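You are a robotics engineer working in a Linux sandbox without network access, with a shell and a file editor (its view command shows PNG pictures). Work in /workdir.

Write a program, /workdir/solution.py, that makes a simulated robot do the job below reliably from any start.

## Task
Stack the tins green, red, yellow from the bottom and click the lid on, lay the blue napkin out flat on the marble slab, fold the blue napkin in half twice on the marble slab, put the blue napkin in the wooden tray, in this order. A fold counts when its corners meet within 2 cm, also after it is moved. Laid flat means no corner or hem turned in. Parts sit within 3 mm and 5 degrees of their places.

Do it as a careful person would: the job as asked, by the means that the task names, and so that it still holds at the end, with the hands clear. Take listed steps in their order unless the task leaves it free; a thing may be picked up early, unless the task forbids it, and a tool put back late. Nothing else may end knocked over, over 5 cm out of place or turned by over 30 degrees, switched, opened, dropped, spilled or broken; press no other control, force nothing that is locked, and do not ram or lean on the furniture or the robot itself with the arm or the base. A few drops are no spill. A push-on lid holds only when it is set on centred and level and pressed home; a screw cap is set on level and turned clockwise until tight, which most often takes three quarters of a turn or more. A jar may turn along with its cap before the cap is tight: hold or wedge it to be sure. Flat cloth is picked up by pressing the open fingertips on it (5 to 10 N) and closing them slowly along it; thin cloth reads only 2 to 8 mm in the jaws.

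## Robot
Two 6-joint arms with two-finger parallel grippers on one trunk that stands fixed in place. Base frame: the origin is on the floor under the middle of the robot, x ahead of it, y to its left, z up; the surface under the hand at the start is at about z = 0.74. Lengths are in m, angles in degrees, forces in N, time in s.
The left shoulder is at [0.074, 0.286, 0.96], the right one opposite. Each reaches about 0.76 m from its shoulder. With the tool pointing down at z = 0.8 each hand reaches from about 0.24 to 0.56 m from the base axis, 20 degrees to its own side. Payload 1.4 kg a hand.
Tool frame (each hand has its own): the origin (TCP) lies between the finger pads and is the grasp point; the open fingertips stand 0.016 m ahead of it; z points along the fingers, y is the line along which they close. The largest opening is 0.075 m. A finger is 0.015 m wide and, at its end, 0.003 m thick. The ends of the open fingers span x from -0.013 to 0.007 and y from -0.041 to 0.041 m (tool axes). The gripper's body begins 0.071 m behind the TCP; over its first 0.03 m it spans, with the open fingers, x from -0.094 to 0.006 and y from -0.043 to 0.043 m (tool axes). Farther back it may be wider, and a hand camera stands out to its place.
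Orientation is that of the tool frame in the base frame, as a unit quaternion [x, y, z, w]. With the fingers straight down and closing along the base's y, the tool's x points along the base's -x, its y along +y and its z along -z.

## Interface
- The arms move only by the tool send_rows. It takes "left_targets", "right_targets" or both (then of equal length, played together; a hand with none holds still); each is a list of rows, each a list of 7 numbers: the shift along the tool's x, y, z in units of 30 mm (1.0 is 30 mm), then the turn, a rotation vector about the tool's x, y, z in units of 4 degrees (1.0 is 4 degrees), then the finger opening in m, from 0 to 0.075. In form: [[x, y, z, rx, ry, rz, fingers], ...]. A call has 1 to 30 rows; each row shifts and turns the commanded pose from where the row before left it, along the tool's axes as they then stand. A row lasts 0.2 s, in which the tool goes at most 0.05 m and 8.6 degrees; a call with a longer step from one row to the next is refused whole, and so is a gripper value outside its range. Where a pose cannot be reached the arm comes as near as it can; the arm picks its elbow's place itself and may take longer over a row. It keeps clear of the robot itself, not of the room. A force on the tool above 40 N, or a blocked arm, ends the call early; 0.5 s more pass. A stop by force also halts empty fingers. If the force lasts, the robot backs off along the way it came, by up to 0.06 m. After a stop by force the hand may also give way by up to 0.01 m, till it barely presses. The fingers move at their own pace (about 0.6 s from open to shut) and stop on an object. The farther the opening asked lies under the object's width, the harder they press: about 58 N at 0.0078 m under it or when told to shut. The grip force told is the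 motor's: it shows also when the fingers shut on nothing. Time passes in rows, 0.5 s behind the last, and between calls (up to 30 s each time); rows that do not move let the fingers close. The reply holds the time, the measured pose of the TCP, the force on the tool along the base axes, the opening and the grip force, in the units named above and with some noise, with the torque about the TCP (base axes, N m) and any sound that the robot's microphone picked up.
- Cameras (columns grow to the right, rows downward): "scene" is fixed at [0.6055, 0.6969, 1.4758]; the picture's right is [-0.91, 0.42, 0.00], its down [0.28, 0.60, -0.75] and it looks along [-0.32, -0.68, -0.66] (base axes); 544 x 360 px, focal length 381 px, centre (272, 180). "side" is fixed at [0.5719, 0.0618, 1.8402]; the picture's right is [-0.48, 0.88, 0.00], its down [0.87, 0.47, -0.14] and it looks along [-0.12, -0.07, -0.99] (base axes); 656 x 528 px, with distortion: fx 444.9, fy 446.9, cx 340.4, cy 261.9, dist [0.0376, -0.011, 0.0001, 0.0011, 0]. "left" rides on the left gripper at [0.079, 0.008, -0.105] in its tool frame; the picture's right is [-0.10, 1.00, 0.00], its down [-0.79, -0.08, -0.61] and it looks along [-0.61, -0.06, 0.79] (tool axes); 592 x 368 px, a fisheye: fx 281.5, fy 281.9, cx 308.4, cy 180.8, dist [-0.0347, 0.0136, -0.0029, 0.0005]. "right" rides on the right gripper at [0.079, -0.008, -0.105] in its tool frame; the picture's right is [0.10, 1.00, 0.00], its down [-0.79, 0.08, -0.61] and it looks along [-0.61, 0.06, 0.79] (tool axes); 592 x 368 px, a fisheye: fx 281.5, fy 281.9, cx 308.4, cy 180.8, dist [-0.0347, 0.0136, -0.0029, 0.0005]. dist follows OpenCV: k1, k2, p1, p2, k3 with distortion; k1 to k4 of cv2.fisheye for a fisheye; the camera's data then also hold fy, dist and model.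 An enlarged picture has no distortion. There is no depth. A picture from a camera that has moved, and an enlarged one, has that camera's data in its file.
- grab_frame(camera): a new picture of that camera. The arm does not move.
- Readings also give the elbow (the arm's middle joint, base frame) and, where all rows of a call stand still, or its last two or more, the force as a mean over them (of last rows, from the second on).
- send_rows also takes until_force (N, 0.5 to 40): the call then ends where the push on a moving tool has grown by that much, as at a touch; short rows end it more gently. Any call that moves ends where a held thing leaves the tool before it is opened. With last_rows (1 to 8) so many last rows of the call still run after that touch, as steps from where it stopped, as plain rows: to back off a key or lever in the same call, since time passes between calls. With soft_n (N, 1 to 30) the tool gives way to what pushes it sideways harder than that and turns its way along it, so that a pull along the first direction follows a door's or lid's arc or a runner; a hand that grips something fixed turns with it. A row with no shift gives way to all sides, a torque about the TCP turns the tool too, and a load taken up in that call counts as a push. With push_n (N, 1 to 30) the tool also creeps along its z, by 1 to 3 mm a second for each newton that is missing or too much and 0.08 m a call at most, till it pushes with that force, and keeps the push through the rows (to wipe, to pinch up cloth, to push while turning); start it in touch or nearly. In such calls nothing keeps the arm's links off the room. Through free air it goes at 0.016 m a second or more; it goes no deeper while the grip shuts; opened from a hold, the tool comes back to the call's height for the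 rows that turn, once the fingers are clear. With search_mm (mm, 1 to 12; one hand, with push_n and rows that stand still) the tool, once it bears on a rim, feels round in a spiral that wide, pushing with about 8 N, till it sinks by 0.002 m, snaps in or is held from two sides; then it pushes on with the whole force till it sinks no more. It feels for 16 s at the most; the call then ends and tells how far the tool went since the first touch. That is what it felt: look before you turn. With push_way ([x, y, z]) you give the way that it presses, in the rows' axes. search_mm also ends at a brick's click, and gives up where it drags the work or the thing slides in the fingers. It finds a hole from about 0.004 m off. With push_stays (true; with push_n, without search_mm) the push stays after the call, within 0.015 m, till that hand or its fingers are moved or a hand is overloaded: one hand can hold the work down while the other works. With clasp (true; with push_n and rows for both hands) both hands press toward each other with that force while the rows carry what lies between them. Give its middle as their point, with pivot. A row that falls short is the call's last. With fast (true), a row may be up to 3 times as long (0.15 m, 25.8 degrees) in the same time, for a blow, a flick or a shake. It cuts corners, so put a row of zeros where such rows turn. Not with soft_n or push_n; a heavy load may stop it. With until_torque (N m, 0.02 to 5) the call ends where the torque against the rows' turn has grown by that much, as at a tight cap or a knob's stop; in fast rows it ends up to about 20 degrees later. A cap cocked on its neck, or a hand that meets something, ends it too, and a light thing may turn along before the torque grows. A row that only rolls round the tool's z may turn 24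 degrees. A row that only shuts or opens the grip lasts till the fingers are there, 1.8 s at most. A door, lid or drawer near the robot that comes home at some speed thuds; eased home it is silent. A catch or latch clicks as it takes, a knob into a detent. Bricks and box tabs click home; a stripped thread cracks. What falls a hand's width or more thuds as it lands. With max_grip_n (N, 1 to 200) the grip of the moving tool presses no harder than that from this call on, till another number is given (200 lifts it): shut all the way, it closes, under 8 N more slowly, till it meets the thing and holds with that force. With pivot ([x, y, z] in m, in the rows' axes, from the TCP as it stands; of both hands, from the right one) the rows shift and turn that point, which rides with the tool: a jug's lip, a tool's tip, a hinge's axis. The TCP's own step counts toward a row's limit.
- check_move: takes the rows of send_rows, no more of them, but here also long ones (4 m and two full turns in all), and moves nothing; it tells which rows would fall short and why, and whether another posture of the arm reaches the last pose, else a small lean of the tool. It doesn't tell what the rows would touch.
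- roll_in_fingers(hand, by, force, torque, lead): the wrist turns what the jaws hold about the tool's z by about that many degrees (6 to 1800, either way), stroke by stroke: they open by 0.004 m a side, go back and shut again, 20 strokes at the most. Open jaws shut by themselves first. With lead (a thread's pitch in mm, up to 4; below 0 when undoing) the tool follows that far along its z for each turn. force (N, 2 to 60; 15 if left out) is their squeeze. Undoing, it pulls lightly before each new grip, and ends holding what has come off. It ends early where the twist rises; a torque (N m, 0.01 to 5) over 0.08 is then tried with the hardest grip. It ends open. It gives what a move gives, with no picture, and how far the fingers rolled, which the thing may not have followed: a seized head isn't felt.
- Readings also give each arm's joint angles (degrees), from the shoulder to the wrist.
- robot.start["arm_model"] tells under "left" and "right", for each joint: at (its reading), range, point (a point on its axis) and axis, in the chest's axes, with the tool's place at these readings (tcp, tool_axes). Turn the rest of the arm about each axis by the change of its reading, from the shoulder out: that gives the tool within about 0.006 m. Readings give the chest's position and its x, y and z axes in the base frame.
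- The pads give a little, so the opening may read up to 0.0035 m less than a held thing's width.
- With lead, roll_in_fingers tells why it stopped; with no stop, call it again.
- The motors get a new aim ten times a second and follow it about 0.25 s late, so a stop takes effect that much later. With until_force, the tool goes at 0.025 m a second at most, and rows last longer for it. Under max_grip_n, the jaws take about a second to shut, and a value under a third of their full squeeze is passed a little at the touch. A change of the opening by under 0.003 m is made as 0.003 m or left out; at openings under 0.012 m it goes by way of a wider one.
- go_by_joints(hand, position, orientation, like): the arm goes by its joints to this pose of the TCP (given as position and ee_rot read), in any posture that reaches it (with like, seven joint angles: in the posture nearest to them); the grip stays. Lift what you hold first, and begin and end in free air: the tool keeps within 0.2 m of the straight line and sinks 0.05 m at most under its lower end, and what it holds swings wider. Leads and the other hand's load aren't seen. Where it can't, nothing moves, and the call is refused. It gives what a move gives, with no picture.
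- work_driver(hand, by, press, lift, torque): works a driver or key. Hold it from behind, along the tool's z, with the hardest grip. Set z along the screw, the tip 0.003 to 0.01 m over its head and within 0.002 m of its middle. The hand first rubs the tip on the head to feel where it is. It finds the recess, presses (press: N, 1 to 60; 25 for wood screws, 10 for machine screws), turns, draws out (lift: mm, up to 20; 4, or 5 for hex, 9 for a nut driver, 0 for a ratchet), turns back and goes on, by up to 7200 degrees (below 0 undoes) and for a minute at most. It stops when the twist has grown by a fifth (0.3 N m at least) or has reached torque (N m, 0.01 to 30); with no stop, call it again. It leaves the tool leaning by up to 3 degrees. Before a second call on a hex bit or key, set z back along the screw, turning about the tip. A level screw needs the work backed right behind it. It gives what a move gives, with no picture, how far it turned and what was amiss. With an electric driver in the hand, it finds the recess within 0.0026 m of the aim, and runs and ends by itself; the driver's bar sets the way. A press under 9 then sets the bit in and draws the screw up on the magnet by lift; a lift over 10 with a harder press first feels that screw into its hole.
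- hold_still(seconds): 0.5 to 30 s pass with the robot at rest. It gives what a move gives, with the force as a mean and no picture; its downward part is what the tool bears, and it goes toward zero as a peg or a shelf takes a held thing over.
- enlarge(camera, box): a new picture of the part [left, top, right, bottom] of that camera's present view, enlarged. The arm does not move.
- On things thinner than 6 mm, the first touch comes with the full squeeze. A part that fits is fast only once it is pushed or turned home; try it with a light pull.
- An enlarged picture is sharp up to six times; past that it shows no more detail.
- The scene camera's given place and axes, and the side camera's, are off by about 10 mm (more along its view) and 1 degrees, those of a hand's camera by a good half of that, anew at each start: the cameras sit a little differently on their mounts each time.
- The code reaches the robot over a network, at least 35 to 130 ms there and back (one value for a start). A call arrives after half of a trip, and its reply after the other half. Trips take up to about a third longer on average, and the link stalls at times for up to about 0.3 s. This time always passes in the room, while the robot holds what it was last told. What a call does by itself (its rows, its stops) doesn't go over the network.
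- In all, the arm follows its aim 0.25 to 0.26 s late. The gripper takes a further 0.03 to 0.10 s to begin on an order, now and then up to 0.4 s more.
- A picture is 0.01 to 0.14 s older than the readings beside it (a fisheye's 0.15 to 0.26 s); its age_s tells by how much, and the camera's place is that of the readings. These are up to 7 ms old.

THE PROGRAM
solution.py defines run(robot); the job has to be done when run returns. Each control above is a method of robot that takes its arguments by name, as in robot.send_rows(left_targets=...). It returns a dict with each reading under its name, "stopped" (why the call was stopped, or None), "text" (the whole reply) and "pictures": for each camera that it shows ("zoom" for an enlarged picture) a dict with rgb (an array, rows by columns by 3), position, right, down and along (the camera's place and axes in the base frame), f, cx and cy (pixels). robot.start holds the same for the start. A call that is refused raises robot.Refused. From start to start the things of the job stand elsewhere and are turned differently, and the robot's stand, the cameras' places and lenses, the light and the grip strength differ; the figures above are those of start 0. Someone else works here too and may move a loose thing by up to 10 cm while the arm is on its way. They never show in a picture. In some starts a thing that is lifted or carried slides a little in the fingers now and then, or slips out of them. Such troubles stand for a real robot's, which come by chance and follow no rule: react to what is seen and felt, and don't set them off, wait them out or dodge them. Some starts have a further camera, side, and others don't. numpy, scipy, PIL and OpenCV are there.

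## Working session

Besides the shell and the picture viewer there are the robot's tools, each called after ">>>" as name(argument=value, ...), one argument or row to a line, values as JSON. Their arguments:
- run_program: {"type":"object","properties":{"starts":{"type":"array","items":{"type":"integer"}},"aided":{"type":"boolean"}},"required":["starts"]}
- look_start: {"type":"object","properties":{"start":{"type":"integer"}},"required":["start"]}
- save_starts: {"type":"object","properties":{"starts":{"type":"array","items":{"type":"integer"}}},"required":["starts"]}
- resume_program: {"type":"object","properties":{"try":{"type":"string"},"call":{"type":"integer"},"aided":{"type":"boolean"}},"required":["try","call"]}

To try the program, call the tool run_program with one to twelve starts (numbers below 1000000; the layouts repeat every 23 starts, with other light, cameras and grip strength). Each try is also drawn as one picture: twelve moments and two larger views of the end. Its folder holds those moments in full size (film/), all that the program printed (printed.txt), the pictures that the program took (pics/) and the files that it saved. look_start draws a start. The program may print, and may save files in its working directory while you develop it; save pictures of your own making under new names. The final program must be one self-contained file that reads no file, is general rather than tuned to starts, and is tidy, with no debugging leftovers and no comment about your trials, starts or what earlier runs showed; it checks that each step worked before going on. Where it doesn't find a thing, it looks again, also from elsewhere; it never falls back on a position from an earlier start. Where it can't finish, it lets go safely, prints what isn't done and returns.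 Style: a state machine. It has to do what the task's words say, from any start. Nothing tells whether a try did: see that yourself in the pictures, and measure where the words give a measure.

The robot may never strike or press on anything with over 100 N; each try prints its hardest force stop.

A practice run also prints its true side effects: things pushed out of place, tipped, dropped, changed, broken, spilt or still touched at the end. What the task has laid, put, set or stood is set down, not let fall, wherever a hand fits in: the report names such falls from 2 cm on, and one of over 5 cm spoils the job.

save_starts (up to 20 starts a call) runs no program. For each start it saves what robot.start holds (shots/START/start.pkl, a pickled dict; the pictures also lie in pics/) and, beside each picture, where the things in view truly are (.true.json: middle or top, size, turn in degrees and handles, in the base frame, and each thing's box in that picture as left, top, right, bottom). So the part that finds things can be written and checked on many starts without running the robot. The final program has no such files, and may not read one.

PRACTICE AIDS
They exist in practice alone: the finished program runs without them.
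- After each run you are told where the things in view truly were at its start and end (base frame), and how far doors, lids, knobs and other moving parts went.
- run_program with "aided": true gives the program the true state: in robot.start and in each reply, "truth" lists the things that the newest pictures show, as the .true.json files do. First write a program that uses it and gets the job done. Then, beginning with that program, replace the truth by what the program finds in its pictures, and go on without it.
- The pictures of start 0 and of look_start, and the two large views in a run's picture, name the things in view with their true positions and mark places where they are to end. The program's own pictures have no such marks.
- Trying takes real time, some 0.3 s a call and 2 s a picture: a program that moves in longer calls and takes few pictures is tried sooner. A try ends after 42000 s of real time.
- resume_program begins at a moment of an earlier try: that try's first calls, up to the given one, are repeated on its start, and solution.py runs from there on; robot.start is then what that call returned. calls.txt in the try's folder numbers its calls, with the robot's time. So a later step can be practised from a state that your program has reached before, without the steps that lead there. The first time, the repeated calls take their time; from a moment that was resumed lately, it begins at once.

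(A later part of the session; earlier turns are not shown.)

View /workdir/view/v.png

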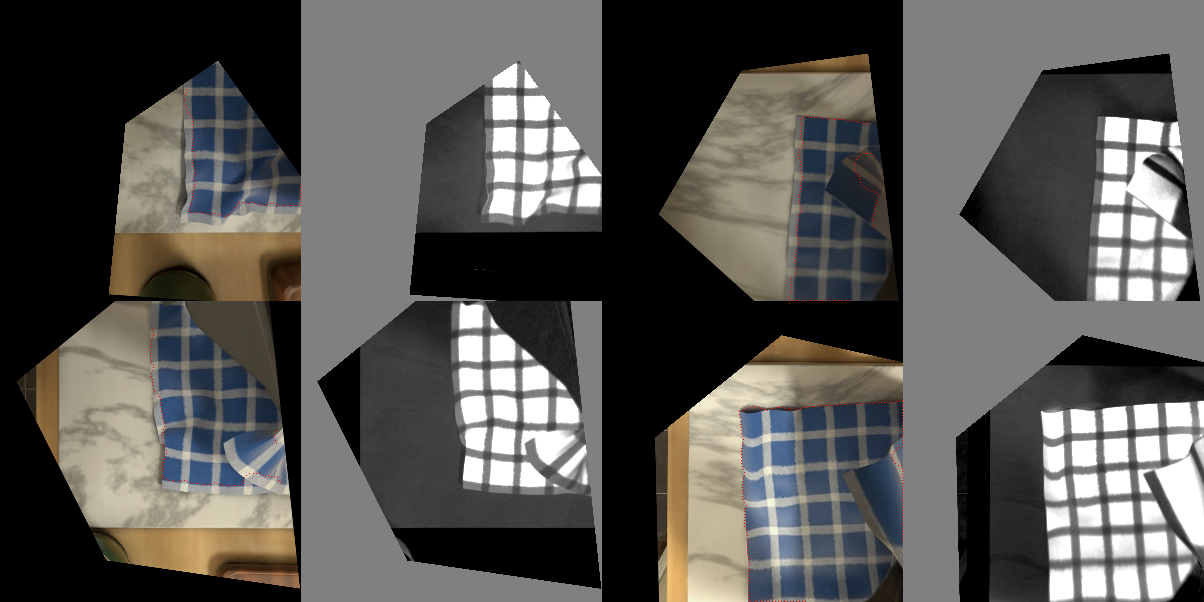

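```bash
cd /workdir && wc -l src/*.py dev/*.py dev/*.sh && cat src/a_geometry.py src/b1_view.py
```

```text
   242 src/a_geometry.py
   179 src/b1_view.py
   117 src/b2_tiffin.py
   102 src/b3_napkin.py
   439 src/c_rig.py
   269 src/d_tiffin.py
   173 src/e_cloth.py
   248 src/e_napkin.py
   111 src/f_job.py
    16 dev/cal1.py
    27 dev/cal2.py
    15 dev/cal5.py
    61 dev/clothhooks.py
    43 dev/dry.py
     6 dev/ed.py
    40 dev/hooks.py
    19 dev/id2.py
    32 dev/jobhooks.py
    28 dev/lib.py
     7 dev/m.py
    19 dev/mont.py
    23 dev/n.py
    25 dev/naps.py
    15 dev/show.py
    13 dev/summ.py
    20 dev/t_fit.py
    23 dev/t_kin.py
    22 dev/t_tins.py
    17 dev/t_tray.py
     7 dev/v.py
     5 dev/v1.py
    11 dev/v2.py
     3 dev/logs.sh
     2 dev/mkexp.sh
     2 dev/x.sh
  2381 total
"""Stacks and closes a tiffin, then spreads a napkin, folds it twice and puts it in the tray.

Everything is measured with the hand cameras. The marble slab serves as the target against
which the arms are calibrated, and as the reference in every later picture.
"""
import collections
import contextlib
import itertools
from dataclasses import dataclass

import cv2
import numpy as np
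from scipy import ndimage
from scipy.optimize import least_squares
from scipy.spatial.distance import cdist
from scipy.spatial.transform import Rotation

HANDS = ("left", "right")
AHEAD, LEFT, UP = np.eye(3)
FINGERS_DOWN = np.diag([-1.0, 1.0, -1.0])

TABLE_HEIGHT = 0.74
SLAB_SIDE, SLAB_THICKNESS = 0.37, 0.01
MARBLE_TINT = np.array([1.06, 1.0, 0.87])

# A tin is placed by the middle line of its bead, the lid by its outer edge.
RIM_RADIUS, RIM_HEIGHT, BEAD_RADIUS = 0.0428, 0.0445, 0.00175
LID_RADIUS, LID_HEIGHT, KNOB_HEIGHT = 0.045, 0.0065, 0.0215
TIN_PITCH, LID_PITCH = 0.04, 0.002
SCAN_STEP = 0.00025

NAPKIN_SIDE = 0.31
TRAY_SIDE, TRAY_WALL, TRAY_FLOOR, TRAY_HEIGHT = 0.215, 0.005, 0.005, 0.022

JAW_OPEN = 0.075
TIP_AHEAD = 0.016
JOINT_STIFFNESS = np.array([75.0, 75.0, 75.0, 10.0, 10.0, 10.0])


class Setback(Exception):
    """A step did not work out; the job may look again and retry."""


# ---------------------------------------------------------------- geometry

def norm(v):
    return np.linalg.norm(v, axis=-1)


def unit(v):
    v = np.asarray(v, float)
    return v / np.maximum(norm(v), 1e-12)[..., None]


def turn(rotvec):
    rotvec = np.array(rotvec, float)
    return Rotation.from_rotvec(rotvec.reshape(-1, 3)).as_matrix().reshape(rotvec.shape + (3,))


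def rotvec_of(matrix):
    return Rotation.from_matrix(matrix).as_rotvec()


def turn_onto(a, b):
    """The smallest rotation that takes direction a to direction b."""
    a, b = unit(a), unit(b)
    axis = np.cross(a, b)
    return turn(unit(axis) * np.arctan2(norm(axis), a @ b))


def pose(axes, origin):
    origin = np.asarray(origin, float)
    result = np.zeros(np.broadcast_shapes(np.shape(axes)[:-2], origin.shape[:-1]) + (4, 4))
    result[..., :3, :3], result[..., :3, 3], result[..., 3, 3] = axes, origin, 1
    return result


def small_pose(six):
    return pose(turn(six[3:6]), six[:3])


def inverse(frame):
    back = np.swapaxes(frame[..., :3, :3], -1, -2)
    return pose(back, -(back @ frame[..., :3, 3:])[..., 0])


def apply(frame, points):
    """Points given in a frame, in its parent's axes; a stack of frames gives a stack of point lists."""
    origin = frame[:3, 3] if frame.ndim == 2 else frame[..., None, :3, 3]
    return np.asarray(points, float) @ np.swapaxes(frame[..., :3, :3], -1, -2) + origin


def shifted(frame, shift):
    return pose(frame[..., :3, :3], frame[..., :3, 3] + shift)


def blend(a, b, shares):
    shares = np.asarray(shares)[..., None]
    axes = a[:3, :3] @ turn(shares * rotvec_of(a[:3, :3].T @ b[:3, :3]))
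    return pose(axes, a[:3, 3] + shares * (b[:3, 3] - a[:3, 3]))


def gap(a, b):
    """Distance (m) and angle (degrees) between two poses."""
    step = inverse(a) @ b
    return norm(step[..., :3, 3]), np.degrees(norm(rotvec_of(step[..., :3, :3])))


def at_height(xy, z):
    xy = np.asarray(xy, float)[..., :2]
    return np.concatenate([xy, np.broadcast_to(z, xy.shape[:-1])[..., None]], axis=-1)


def level(v):
    return at_height(v, 0.0)


def heading(angle):
    return np.stack([np.cos(angle), np.sin(angle), np.zeros_like(angle, float)], axis=-1)


def bearing(v):
    return np.arctan2(v[..., 1], v[..., 0])


def wrap(angle, period=2 * np.pi):
    return (angle + period / 2) % period - period / 2


def yawed(angle):
    return turn(np.asarray(angle)[..., None] * UP)


def ring(centre, radius, count=12):
    return centre + radius * heading(np.arange(count) * 2 * np.pi / count)


def disc(centre, radius):
    return np.concatenate([ring(centre, radius), ring(centre, 0.6 * radius, 8), ring(centre, 0.25 * radius, 4)])


def combinations(*ranges):
    return [axis.ravel() for axis in np.meshgrid(*ranges, indexing="ij")]


def hand_pose(tip, yaw, tilt, towards=None):
    """Fingers down at tip, the camera facing yaw, then tilted to point towards a bearing (yaw if none)."""
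    axis = np.cross(heading(yaw if towards is None else towards), UP)
    return pose(turn(axis * np.asarray(tilt)[..., None]) @ yawed(yaw) @ FINGERS_DOWN, tip)


@dataclass
class Square:
    """A level square, given by the middle of its top."""
    centre: np.ndarray
    yaw: float
    side: float

    def outward(self, index):
        return heading(self.yaw + np.asarray(index) * np.pi / 2)

    def outline(self, per_side=1):
        sides, shares = combinations(np.arange(4), np.linspace(-1, 1, per_side, endpoint=False))
        return self.centre + self.side / 2 * (self.outward(sides) + shares[:, None] * self.outward(sides + 1))

    def beyond(self, points):
        """How far points lie outside of the square, seen from above."""
        return np.abs((points - self.centre) @ self.outward([0, 1]).T).max(-1) - self.side / 2


# ---------------------------------------------------------------- arm kinematics

class Chain:
    """One arm up to the point between its fingertips: a turret, three parallel hinges, a yaw and a roll."""

    def __init__(self, model, chest):
        used = [i for i, axis in enumerate(model["axis"]) if norm(axis) > 0.5]
        self.home = np.radians(model["at"])[used]
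        self.limits = np.radians(model["range"])[used]
        self.points = apply(chest, model["point"])[used]
        self.axes = unit(np.array(model["axis"])[used] @ chest[:3, :3].T)
        tool_axes = turn(rotvec_of(np.array(model["tool_axes"]).T))
        self.tool = chest @ pose(tool_axes, model["tcp"] + TIP_AHEAD * tool_axes[:, 2])
        self.foot = self.points[0]
        along = np.linalg.lstsq(np.c_[self.axes[4], -self.axes[5]], self.points[5] - self.points[4], rcond=None)[0]
        self.points[4] = self.points[5] = self.points[5] + along[1] * self.axes[5]
        self.wrist_in_tool = apply(inverse(self.tool), self.points[5])
        outward = unit(np.cross(self.axes[1], UP))
        outward *= np.sign(outward @ (self.points[3] - self.foot))
        flat = np.c_[(self.points - self.foot) @ outward, self.points[:, 2]]
        self.shoulder = flat[1]
        self.lengths = norm(np.diff(flat[1:5], axis=0))
        hinge, last_link = np.cross(outward, UP), unit(self.points[4] - self.points[3])
        natural = [UP, hinge, hinge, hinge, np.cross(last_link, hinge), self.tool[:3, 2]]
        self.signs = np.sign(np.sum(self.axes * natural, axis=1))
        self.zero = self.home - self.signs * self._natural_angles(self.tool)[0]

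    def links(self, angles):
        """The motion of each link from its home place."""
        turns = turn(self.axes * (angles - self.home)[..., None])
        steps = pose(turns, self.points - (turns @ self.points[..., None])[..., 0])
        return np.stack(list(itertools.accumulate(np.moveaxis(steps, -3, 0), np.matmul)), axis=-3)

    def forward(self, angles):
        return self.links(angles)[..., 5, :, :] @ self.tool

    def joints(self, angles):
        """A point on each joint's axis, and the axes."""
        links = self.links(angles)
        turns = links[..., :3, :3]
        return (turns @ self.points[..., None])[..., 0] + links[..., :3, 3], (turns @ self.axes[..., None])[..., 0]

    def torques(self, angles, point, force):
        """The joint torques that exert a force at a point of the hand."""
        points, axes = self.joints(angles)
        return np.sum(np.cross(point[..., None, :] - points, force) * axes, -1)

    def _natural_angles(self, tool):
        x_axis, z_axis = tool[..., :3, 0], tool[..., :3, 2]
        wrist = tool[..., :3, :3] @ self.wrist_in_tool + tool[..., :3, 3]
        swing = bearing(wrist - self.foot)
        outward = heading(swing)
        hinge = np.cross(outward, UP)
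        pitch = np.arctan2(z_axis[..., 2], np.sum(z_axis * outward, -1))
        yaw = np.arcsin(np.clip(np.sum(z_axis * hinge, -1), -1, 1))
        yaw_axis = unit(np.cross(z_axis, hinge))
        roll = np.arctan2(np.sum(np.cross(yaw_axis, x_axis) * z_axis, -1), np.sum(yaw_axis * x_axis, -1))
        upper, fore, last = self.lengths
        reach = norm((wrist - self.foot)[..., :2]) - last * np.cos(pitch) - self.shoulder[0]
        rise = wrist[..., 2] - last * np.sin(pitch) - self.shoulder[1]
        cosine = (reach ** 2 + rise ** 2 - upper ** 2 - fore ** 2) / (2 * upper * fore)
        bend = -np.arccos(np.clip(cosine, -1, 1))
        lift = np.arctan2(rise, reach) - np.arctan2(fore * np.sin(bend), upper + fore * np.cos(bend))
        return np.stack([swing, lift, bend, wrap(pitch - lift - bend), yaw, roll], -1), cosine

    def solve(self, tool):
        """Joint angles for tool poses, and the degrees left to the nearest limit or to a straight elbow."""
        natural, cosine = self._natural_angles(tool)
        angles = self.zero + self.signs * natural
        room = np.minimum(angles - self.limits[:, 0], self.limits[:, 1] - angles).min(-1)
        elbow_room = -natural[..., 2] - np.radians(12) - 3 * np.maximum(cosine - 1, 0)
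        return angles, np.degrees(np.minimum(room, elbow_room))


# ---------------------------------------------------------------- pictures

class View:
    """A picture with its lens and the pose from which it was taken."""

    def __init__(self, picture):
        self.rgb = np.asarray(picture["rgb"], np.float32)
        self.size = np.array(self.rgb.shape[1::-1])
        self.focal = np.array([picture["f"], picture.get("fy", picture["f"])])
        self.centre = np.array([picture["cx"], picture["cy"]]) - 0.5
        self.fisheye = [*picture["dist"][::-1], 1] if picture.get("model") == "fisheye" else None
        axes = np.c_[picture["right"], picture["down"], picture["along"]]
        self.frame = pose(turn(rotvec_of(axes)), picture["position"])
        self.free = np.ones(self.rgb.shape[:2], np.uint8)

    @property
    def eye(self):
        return self.frame[:3, 3]

    def pixels(self, local):
        if self.fisheye is None:
            return local[..., :2] / np.maximum(local[..., 2:], 1e-3) * self.focal + self.centre
        angle = np.arctan2(norm(local[..., :2]), local[..., 2])
        bent = angle * np.polyval(self.fisheye, angle ** 2)
        return unit(local[..., :2]) * bent[..., None] * self.focal + self.centre

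    def project(self, points):
        return self.pixels(apply(inverse(self.frame), points))

    def rays(self, pixels):
        """Directions in the camera's axes."""
        plane = (np.asarray(pixels, float) - self.centre) / self.focal
        if self.fisheye is None:
            return unit(at_height(plane, 1.0))
        angles = np.linspace(0, 1.5, 400)
        angle = np.interp(norm(plane), angles * np.polyval(self.fisheye, angles ** 2), angles)
        return at_height(unit(plane) * np.sin(angle)[..., None], np.cos(angle))

    def read(self, pixels, image=None):
        image = self.rgb if image is None else image
        places = np.clip(pixels, -9, 3e4).astype(np.float32).reshape(-1, pixels.shape[-2], 2)
        return cv2.remap(image, places, None, cv2.INTER_LINEAR).reshape(pixels.shape[:-1] + image.shape[2:])

    def sample(self, points, image=None):
        return self.read(self.project(points), image)

    def shows(self, points):
        return self.sample(points, self.free) > 0

    def cover(self, points):
        """Marks what lies behind the convex body with these corners as hidden."""
        local = apply(inverse(self.frame), points)
        local = local[local[:, 2] > 0.01]
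        if len(local) > 2:
            cv2.fillConvexPoly(self.free, cv2.convexHull(self.pixels(local).round().astype(np.int32)), 0)


class Plan:
    """A square grid on a level plane, for looking at pictures from above."""

    def __init__(self, centre, reach, cell):
        self.cell = cell
        self.origin = np.asarray(centre) - [reach, reach, 0]
        count = int(round(2 * reach / cell)) + 1
        self.points = self.place(np.dstack(np.meshgrid(np.arange(count), np.arange(count))))

    def place(self, cells):
        return self.origin + level(np.asarray(cells) * self.cell)

    def cells(self, points):
        return (points - self.origin)[..., :2] / self.cell

    def best(self, score):
        return self.points[np.unravel_index(np.argmax(score), score.shape)]


def peak_offset(before, peak, after):
    """Where the parabola through three samples has its top, from the middle one."""
    return 0.5 * (before - after) / np.minimum(before - 2 * peak + after, -1e-9)


# ---------------------------------------------------------------- the slab and the fingertips

def looks_like_marble(rgb):
    red, green, blue = np.moveaxis(rgb, -1, 0)
    return (blue > 0.64 * red) & (blue < 1.1 * red) & (green > 105) & (green > 0.8 * red)


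def looks_like_wood(rgb):
    red, green, blue = np.moveaxis(rgb, -1, 0)
    return (blue < 0.62 * red) & (red > 70) & (green > 0.58 * red) & (green < 0.95 * red)


def best_square(plan, votes, side):
    """The square with most votes inside and fewest around it, after its score (1 at best)."""
    best = (-np.inf, None)
    for yaw in np.radians(np.arange(-45, 45, 3)):
        patch = Plan(np.zeros(3), round(0.9 * side / plan.cell) * plan.cell, plan.cell)
        beyond = Square(np.zeros(3), yaw, side).beyond(patch.points)
        inside, around = beyond < 0, (beyond >= 0) & (beyond < 0.08 * side)
        score = cv2.filter2D(votes, -1, (inside / inside.sum() - around / around.sum()) / 2)
        if score.max() > best[0]:
            best = (score.max(), Square(plan.best(score), yaw, side))
    return best


def find_slab(view):
    """The slab's rough place in a view, and how well a marble square on wood fits there."""
    plan = Plan([0.45, 0.0, TABLE_HEIGHT + SLAB_THICKNESS], 0.8, 0.008)
    rgb = view.sample(plan.points)
    return best_square(plan, (looks_like_marble(rgb) * 1.0 - looks_like_wood(rgb)) * view.shows(plan.points), SLAB_SIDE)


def slab_edges(view, slab, doubt):
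    """Rays to the slab's top edges, sought within doubt (radians): rows of side number and direction."""
    found = [np.zeros((0, 4))]
    steps = np.arange(-2 * int(doubt * view.focal[0]) - 36, 2 * int(doubt * view.focal[0]) + 37) / 2
    for side in range(4):
        out, along = slab.outward([side, side + 1])
        edge = slab.centre + slab.side * (out / 2 + np.linspace(-0.475, 0.475, 50)[:, None] * along)
        start = view.project(edge)
        across = unit(view.project(edge + 0.002 * along) - start)[:, ::-1] * [1, -1]
        across *= np.sign(np.sum(across * (view.project(edge + 0.002 * out) - start), 1))[:, None]
        scan = start[:, None] + across[:, None] * steps[:, None]
        rgb = view.read(scan)
        smooth = ndimage.uniform_filter1d(rgb, 8, axis=1)
        fall = -ndimage.gaussian_filter1d(rgb[..., 2], 1.6, axis=1, order=1)
        likely = ((fall > 4) & (fall > np.roll(fall, 1, 1)) & (fall >= np.roll(fall, -1, 1))
                  & np.roll(looks_like_marble(smooth), 8, 1) & np.roll(looks_like_wood(smooth), -26, 1)
                  & (ndimage.minimum_filter1d(view.read(scan, view.free), 25, axis=1) > 0))
        likely[:, :30] = likely[:, -30:] = False
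        rows = np.flatnonzero(likely.any(1))
        if len(rows) < 8:
            continue
        at = np.argmax(fall * likely, 1)[rows]
        offset = steps[at] + peak_offset(fall[rows, at - 1], fall[rows, at], fall[rows, at + 1]) / 2
        rays = view.rays(start[rows] + across[rows] * offset[:, None])
        first, second = np.triu_indices(len(rays), 4)
        in_line = np.abs(unit(np.cross(rays[first], rays[second])) @ rays.T) < 0.0015
        rays = rays[in_line[in_line.sum(1).argmax()]]
        if len(rays) >= 8:
            found.append(np.c_[np.full(len(rays), side), rays])
    return np.concatenate(found)


def edge_misfit(frame, edges, slab):
    """The angles by which edge rays from a camera pose miss the slab's edges, in units of their noise."""
    out, along = slab.outward(edges[:, 0]), slab.outward(edges[:, 0] + 1)
    normals = unit(np.cross(slab.centre + slab.side / 2 * out - frame[:3, 3], along))
    return np.sum(normals * (edges[:, 1:] @ frame[:3, :3].T), 1) / 0.002


def white_balance(views, slab):
    """Gains for the colour channels that give the marble its usual tint."""
    rgb = np.array([view.sample(Plan(slab.centre, 0.12, 0.01).points) for view in views])
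    rgb = rgb[looks_like_marble(rgb) & (rgb.max(-1) < 245)]
    return MARBLE_TINT / np.median(rgb / rgb[:, 1:2], axis=0)


def find_fingertips(view, expected):
    """Rays to the two dark fingertips seen against the slab near the expected pixels, or None."""
    grey = cv2.GaussianBlur(view.rgb.mean(2), (0, 0), 1.0)
    reach = int(0.09 * view.focal[0])
    tips = []
    for column, row in expected.round().astype(int):
        left, top = max(column - reach, 0), max(row - reach, 0)
        patch = grey[top:row + reach, left:column + reach]
        bright, dark = np.percentile(patch, [70, 2])
        if dark > 0.6 * bright:
            return None
        labels, _ = ndimage.label(patch < (bright + dark) / 2)
        rows, columns = np.nonzero(labels == np.bincount(labels[-1], labels[-1] > 0).argmax())
        if rows.min() < 3:
            return None
        end = rows <= rows.min() + 0.008 * view.focal[0]
        tips.append([left + columns[end].mean(), top + rows.min() - 0.5])
    return view.rays(tips)
```

```bash
cd /workdir && cat src/b3_napkin.py
```

```text
# ---------------------------------------------------------------- seeing the napkin and the tray

def looks_like_tray(rgb):
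    red, green, blue = np.moveaxis(rgb, -1, 0)
    return (green - blue < 0.49 * (red - blue)) & (red > 1.25 * blue) & (green > 0.42 * red) & (red > 40)


def find_tray(view, around):
    """The tray's place near a point, on that level, and how well a reddish square fits there."""
    plan = Plan(around, 0.3, 0.002)
    rgb = view.sample(plan.points)
    votes = np.where(looks_like_tray(rgb), 1.0, -1.0 * (looks_like_wood(rgb) | looks_like_marble(rgb)))
    return best_square(plan, votes * view.shows(plan.points), TRAY_SIDE)


def blueness(rgb):
    return np.log((rgb[..., 2] + 12) / (rgb[..., 0] + 12))


def morph(mask, operation, radius):
    kernel = cv2.getStructuringElement(cv2.MORPH_ELLIPSE, (2 * radius + 1, 2 * radius + 1))
    return cv2.morphologyEx(mask.astype(np.uint8), operation, kernel) > 0


def fit_line(points, start, end, doubt=0.02):
    """Shifts the ends of a stretch sideways, by about doubt at most, onto the line that most of the points follow."""
    along = unit(level(end - start))
    across = np.cross(UP, along)
    shares = (points - start) @ along / norm(level(end - start))
    shifts = consensus(np.c_[1 - shares, shares], (points - start) @ across, np.ones(len(points)), np.full(2, doubt), 0.003)
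    return np.array([start, end]) + shifts[:, None] * across


class Cloth:
    """The napkin's silhouette on a plan with millimetre cells, pieced together from views."""

    def __init__(self, plan, views):
        self.plan = plan
        self.shown, self.blue, stripes = np.zeros((3, *plan.points.shape[:2]), bool)
        for view in views:
            rgb, fresh = view.sample(plan.points), view.shows(plan.points) & ~self.shown
            blue = morph(fresh & (blueness(rgb) > 0.28), cv2.MORPH_OPEN, 1)
            if blue.any():
                stripes |= fresh & (blueness(rgb) > -0.09) & (rgb[..., 1] < 2.15 * np.median(rgb[blue, 1]))
            self.shown |= fresh
            self.blue |= blue
        stripes = morph(stripes & morph(self.blue, cv2.MORPH_DILATE, 9), cv2.MORPH_OPEN, 2)
        labels, _ = ndimage.label(ndimage.binary_fill_holes(morph(self.blue | stripes, cv2.MORPH_CLOSE, 9)))
        self.mask = (labels > 0) & (labels == np.bincount(labels.ravel(), self.blue.ravel()).argmax())
        self.share = self.mask.sum() * (plan.cell / NAPKIN_SIDE) ** 2
        if self.share < 0.03:
            raise Setback("the napkin is not in sight")
        self.centre = plan.points[self.mask].mean(0)
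        self.hidden = plan.points[morph(self.mask, cv2.MORPH_DILATE, 12) & ~self.shown][::40]
        columns, rows = cv2.findContours(self.mask.astype(np.uint8), cv2.RETR_EXTERNAL, cv2.CHAIN_APPROX_NONE)[0][0][::3, 0].T
        border = plan.points[rows, columns]
        in_view = morph(self.shown, cv2.MORPH_ERODE, 6)[rows, columns]
        self.outline = border[in_view]
        self.inward = unit(np.cross(np.roll(border, -6, 0) - np.roll(border, 6, 0), UP))[in_view]
        self.hemness = np.real(self._weave()[rows, columns][in_view] * np.exp(-4j * bearing(self.inward)))

    def _weave(self):
        """The local direction of the check, as complex numbers with four times its bearing."""
        down, across = np.gradient(cv2.GaussianBlur(self.blue.astype(np.float32), (0, 0), 2))
        weights = np.hypot(down, across) * morph(self.mask, cv2.MORPH_ERODE, 4)
        angles = 4 * np.arctan2(down, across)
        real, imaginary, total = (cv2.GaussianBlur(weights * part, (0, 0), 14) for part in (np.cos(angles), np.sin(angles), 1))
        return (real + 1j * imaginary) / (total + 1e-4)

    def near_hem(self):
        """The right and left end of the longest straight piece of outline that faces the robot."""
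        points = self.outline[(self.inward[:, 0] > 0.7) & (self.hemness > 0)]
        if len(points) < 10:
            return np.array([self.centre, self.centre])
        start, end = fit_line(points, *(np.median(points, 0) + [[0, -0.15, 0], [0, 0.15, 0]]), 0.06)
        along = unit(end - start)
        places = (self.outline[norm(np.cross(level(self.outline - start), along)) < 0.012] - start) @ along
        return start + np.array([[places.min()], [places.max()]]) * along

    def corners(self):
        """The corners of the best four-sided figure: near right, far right, far left, near left."""
        box = self.plan.place(cv2.boxPoints(cv2.minAreaRect(self.plan.cells(self.outline).astype(np.float32))))
        box = at_height(box[np.argsort(bearing(box - box.mean(0)))], self.centre[2])
        lines = []
        for start, end in zip(box, np.roll(box, -1, 0)):
            inward = np.cross(UP, unit(end - start))
            points = self.outline[(self.inward @ inward > 0.8) & ((self.outline - start) @ inward < 0.05)]
            lines.append(np.cross(*at_height(fit_line(points, start, end), 1.0)))
        crossings = np.cross(np.roll(lines, 1, 0), lines)
        return at_height(crossings / crossings[:, 2:], self.centre[2])

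    def gaps(self, points):
        """How far points lie from the outline."""
        return cdist(points[:, :2], self.outline[:, :2]).min(1)

    def edge_offset(self, point, inward, doubt=0.045, reach=0.025):
        """How far the outline lies inward of where it was expected to pass a point; zero if it is not seen there."""
        offsets, beside = (self.outline - point) @ inward, (self.outline - point) @ np.cross(UP, inward)
        near = (self.inward @ inward > 0.8) & (np.abs(offsets) < doubt) & (np.abs(beside) < reach)
        return np.median(offsets[near]) if near.sum() >= 4 else 0.0
```

```bash
cd /workdir && cat src/e_cloth.py
```

```text
# ---------------------------------------------------------------- handling cloth

@dataclass
class Bite:
    """A pinch at the cloth's edge: the point on the edge, the direction into the cloth, and how much that direction matters."""
    edge: np.ndarray
    inward: np.ndarray
    keenness: float = 3.0
    depth: float = 0.028

    @property
    def width(self):
        return self.depth + 0.01

    @property
    def middle(self):
        return self.edge + (self.depth - self.width / 2) * self.inward


def drape(start, end, curve=1.25):
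    """Points from a high start to a low end along which hanging cloth is laid out without slack."""
    heights = np.linspace(1, 0, 7)[:, None]
    return end + level(start - end) * heights ** curve + (start - end) * UP * heights


class ClothHands:
    """Pinching cloth up, carrying it and letting it go, with one hand or both."""

    def __init__(self, rig):
        self.rig = rig
        self.holders = []

    # ------------------------------------------------------------ planning

    def pinch_options(self, arm, bite, other_balls, goal):
        """The cheapest hand poses for a bite, with both fingertips level, and their costs."""
        rolls, tilts = np.radians(combinations(np.arange(-112, 113, 8), np.arange(-42, 46, 6)))
        yaws = arm.outward(bite.middle) + rolls
        fingertips = bite.middle + np.array([-1, 1])[:, None, None] * bite.width / 2 * heading(yaws + np.pi / 2)
        surfaces = self.rig.on_surface(np.concatenate([fingertips + offset for offset in ring(0, 0.012, 4)]))[..., 2]
        lowest_edge = np.clip(0.05 * tilts, -0.008, 0.006)[:, None] * AHEAD
        poses = hand_pose(at_height(fingertips.mean(0), surfaces.max(0)), yaws, tilts) @ pose(np.eye(3), -lowest_edge)
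        askew = wrap(yaws + np.pi / 2 - bearing(bite.inward), np.pi)
        overturn = 0 if goal is None else np.maximum(np.abs(yaws + goal[1] - arm.outward(goal[0])) - 1.85, 0)
        costs = (sum(self.rig.strain(arm, shifted(poses, lift * UP), 0.04, other_balls=other_balls) for lift in (0, 0.035))
                 + bite.keenness * (askew ** 2 + overturn ** 2) + tilts ** 2 + 0.02 * rolls ** 2 + 200 * np.ptp(surfaces, axis=0))
        cheapest = np.argsort(costs)[:100]
        return poses[cheapest], costs[cheapest]

    def plan_pinches(self, bites, goals=None):
        """A pose for each hand's bite, and their cost; a hand's goal is a point and the twist that it is to have there."""
        other_balls = NO_ARM if len(bites) == 2 else None
        poses, costs = zip(*(self.pinch_options(arm, bite, other_balls, (goals or {}).get(arm)) for arm, bite in bites.items()))
        total = costs[0]
        if len(bites) == 2:
            first, second = (arm.balls(arm.solve(options)[0], 0.04) for arm, options in zip(bites, poses))
            apart = arms_apart(first[:, None], second)
            total = costs[0][:, None] + costs[1] + np.where(apart > 0.012, np.maximum(1 - apart / 0.04, 0), np.inf)
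        picks = np.unravel_index(total.argmin(), total.shape)
        return {arm: options[pick] for arm, options, pick in zip(bites, poses, picks)}, total.min()

    def nearest_route(self, arm, start, wishes, other_balls):
        """Hand poses at the wished places, turned no more than reach and room demand, least of all at the end."""
        rolls, outward, sideways = np.radians(combinations(np.arange(-60, 61, 15), np.arange(-45, 91, 15), np.arange(-45, 46, 15)))
        bearings = arm.outward(wishes[:, None, :3, 3])
        leans = outward[:, None] * heading(bearings - np.pi / 2) + sideways[:, None] * heading(bearings)
        options = pose(turn(leans) @ yawed(rolls) @ wishes[:, None, :3, :3], wishes[:, None, :3, 3])
        weights = 0.5 + 8 * np.linspace(0, 1, len(wishes))[:, None] ** 8
        costs = 3 * self.rig.strain(arm, options, 0.025, other_balls=other_balls) + weights * (norm(leans) ** 2 + 2 * rolls ** 2)
        return self.rig.cheapest_route(arm, options, costs, start)

    def plan_carry(self, starts, ways, twist=0.0, lean=0.0):
        """Routes through each hand's points, and their cost; the hands turn by twist and end leaning into the last leg."""
        ways = {arm: np.array([starts[arm][:3, 3], *way]) for arm, way in ways.items()}
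        legs = np.diff(list(ways.values()), axis=1)
        counts = np.ceil(norm(legs).max(0) / 0.05).astype(int)
        shares = np.linspace(0, 1, counts.sum() + 1)[1:]
        lean_axis = np.cross(UP, unit(level(legs[:, -1].sum(0))))
        turns = turn(lean * shares[:, None] ** 2 * lean_axis) @ yawed(twist * np.minimum(2 * shares, 1))
        wishes = {arm: pose(turns @ starts[arm][:3, :3],
                            np.concatenate([np.linspace(a, b, n + 1)[1:] for a, b, n in zip(way, way[1:], counts)]))
                  for arm, way in ways.items()}
        plans = []
        for order in itertools.permutations(ways):
            routes, total, balls = {}, 0.0, None if len(ways) == 1 else NO_ARM
            for arm in order:
                routes[arm], cost = self.nearest_route(arm, starts[arm], wishes[arm], balls)
                total, balls = total + cost, arm.balls(arm.solve(routes[arm])[0], 0.025)[:, None]
            plans.append((routes, total / len(shares)))
        return min(plans, key=lambda plan: plan[1])

    # ------------------------------------------------------------ doing

    @staticmethod
    def holds_cloth(arm):
        return 0.0008 < arm.opening < 0.02

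    def pinch(self, bites, goals=None):
        """Takes hold of the cloth with each hand; one that comes up empty tries again, wider and harder."""
        if len(bites) == 2:
            for arm in bites:
                self.rig.rest(arm)
        poses, cost = self.plan_pinches(bites, goals)
        if np.isinf(cost):
            raise Setback("the napkin cannot be pinched there")
        for arm, target in poses.items():
            self.rig.travel(arm, shifted(target, 0.035 * UP - 0.025 * target[:3, 2]), bites[arm].width)
        self.holders += bites
        for extra in range(3):
            self.draw_together(poses, max(bite.width for bite in bites.values()) + 0.008 * extra, 9 + 2 * extra)
            poses = {arm: target for arm, target in poses.items() if not self.holds_cloth(arm)}
            if not poses:
                return
        self.release(poses)
        raise Setback("the cloth did not come up between the fingers")

    def draw_together(self, poses, width, force):
        """Presses the open fingertips on the cloth and closes them slowly."""
        rig = self.rig
        rig.set_jaws(dict.fromkeys(poses, width))
        over = {arm: shifted(target, 0.006 * UP) for arm, target in poses.items()}
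        rig.follow({arm: [shifted(target, 0.025 * UP), target] for arm, target in over.items()}, 0.015)
        rig.settle(over, 0.0012, 3)
        relaxed = {arm: arm.aim for arm in poses}
        rig.press({arm: -force * UP for arm in poses}, 3)
        openings = np.r_[np.arange(width, 0.005, -0.004), 0]
        with contextlib.suppress(Setback):
            rig.send({arm: [arm.aim] * len(openings) for arm in poses}, dict.fromkeys(poses, openings))
        rig.set_jaws(dict.fromkeys(poses, 0.0))
        rig.swing(relaxed, 0.01)

    def carry(self, ways, twist=0.0, lean=0.0, pace=0.03, steer=None):
        """Takes the holding hands through their points, pausing at the top; steer gives each a last correction."""
        routes, cost = self.plan_carry({arm: arm.pose for arm in ways}, ways, twist, lean)
        if np.isinf(cost):
            raise Setback("no free way for the napkin")
        heights = np.mean(list(routes.values()), axis=0)[:, 2, 3]
        pause = 1 + (heights.argmax() if steer is None else np.flatnonzero(heights > heights[-1] + 0.045)[-1])
        stops = sorted({0, 1 + heights.argmax(), pause, len(heights)})
        for first, last in zip(stops, stops[1:]):
            shifts = {arm: steer(arm) if steer and first == pause else 0 for arm in ways}
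            self.rig.follow({arm: shifted(route[first:last], shifts[arm]) for arm, route in routes.items()}, pace)
            if not all(map(self.holds_cloth, ways)):
                raise Setback("the napkin slipped from the fingers")
        if steer:
            self.rig.settle({arm: shifted(route[-1], shifts[arm]) for arm, route in routes.items()}, 0.002, 2)

    def release(self, arms):
        """Opens the jaws and draws the fingers out backwards."""
        rig, arms = self.rig, list(arms)
        self.holders = [arm for arm in self.holders if arm not in arms]
        rig.set_jaws(dict.fromkeys(arms, 0.025))
        steps = np.array([[0.012, 0], [0.024, 0], [0.035, 0.002], [0.04, 0.015], [0.04, 0.035]])
        rig.follow({arm: self.nearest_route(arm, arm.pose, shifted(arm.pose, steps @ [-arm.pose[:3, 2], UP]), None)[0]
                    for arm in arms}, 0.014)

    def smooth(self, arm, point, outward):
        """Pins the cloth at a point with one fingertip while the other sweeps outward just above it."""
        rig = self.rig
        start = self.plan_pinches({arm: Bite(point + 0.04 * outward, -outward)})[0][arm]
        start = shifted(start, 0.005 * UP - 0.03 * outward)
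        outward = start[:3, 1] * np.sign(start[:3, 1] @ outward)
        start[:3, :3] = turn_onto(outward, outward + 0.05 * UP) @ start[:3, :3]
        rig.travel(arm, shifted(start, 0.04 * UP), 0.004)
        rig.go(arm, start, 0.015)
        rig.settle({arm: start}, 0.0015, 3)
        rig.press({arm: -6 * UP})
        openings = np.linspace(0.011, JAW_OPEN, 12)
        track = arm.solve(shifted(start, openings[:, None] / 2 * (outward + 0.05 * UP)))[0]
        rig.send({arm: track + arm.aim - arm.solve(start)[0]}, {arm: openings})
        rig.go(arm, shifted(arm.pose, 0.05 * UP), 0.015)
```

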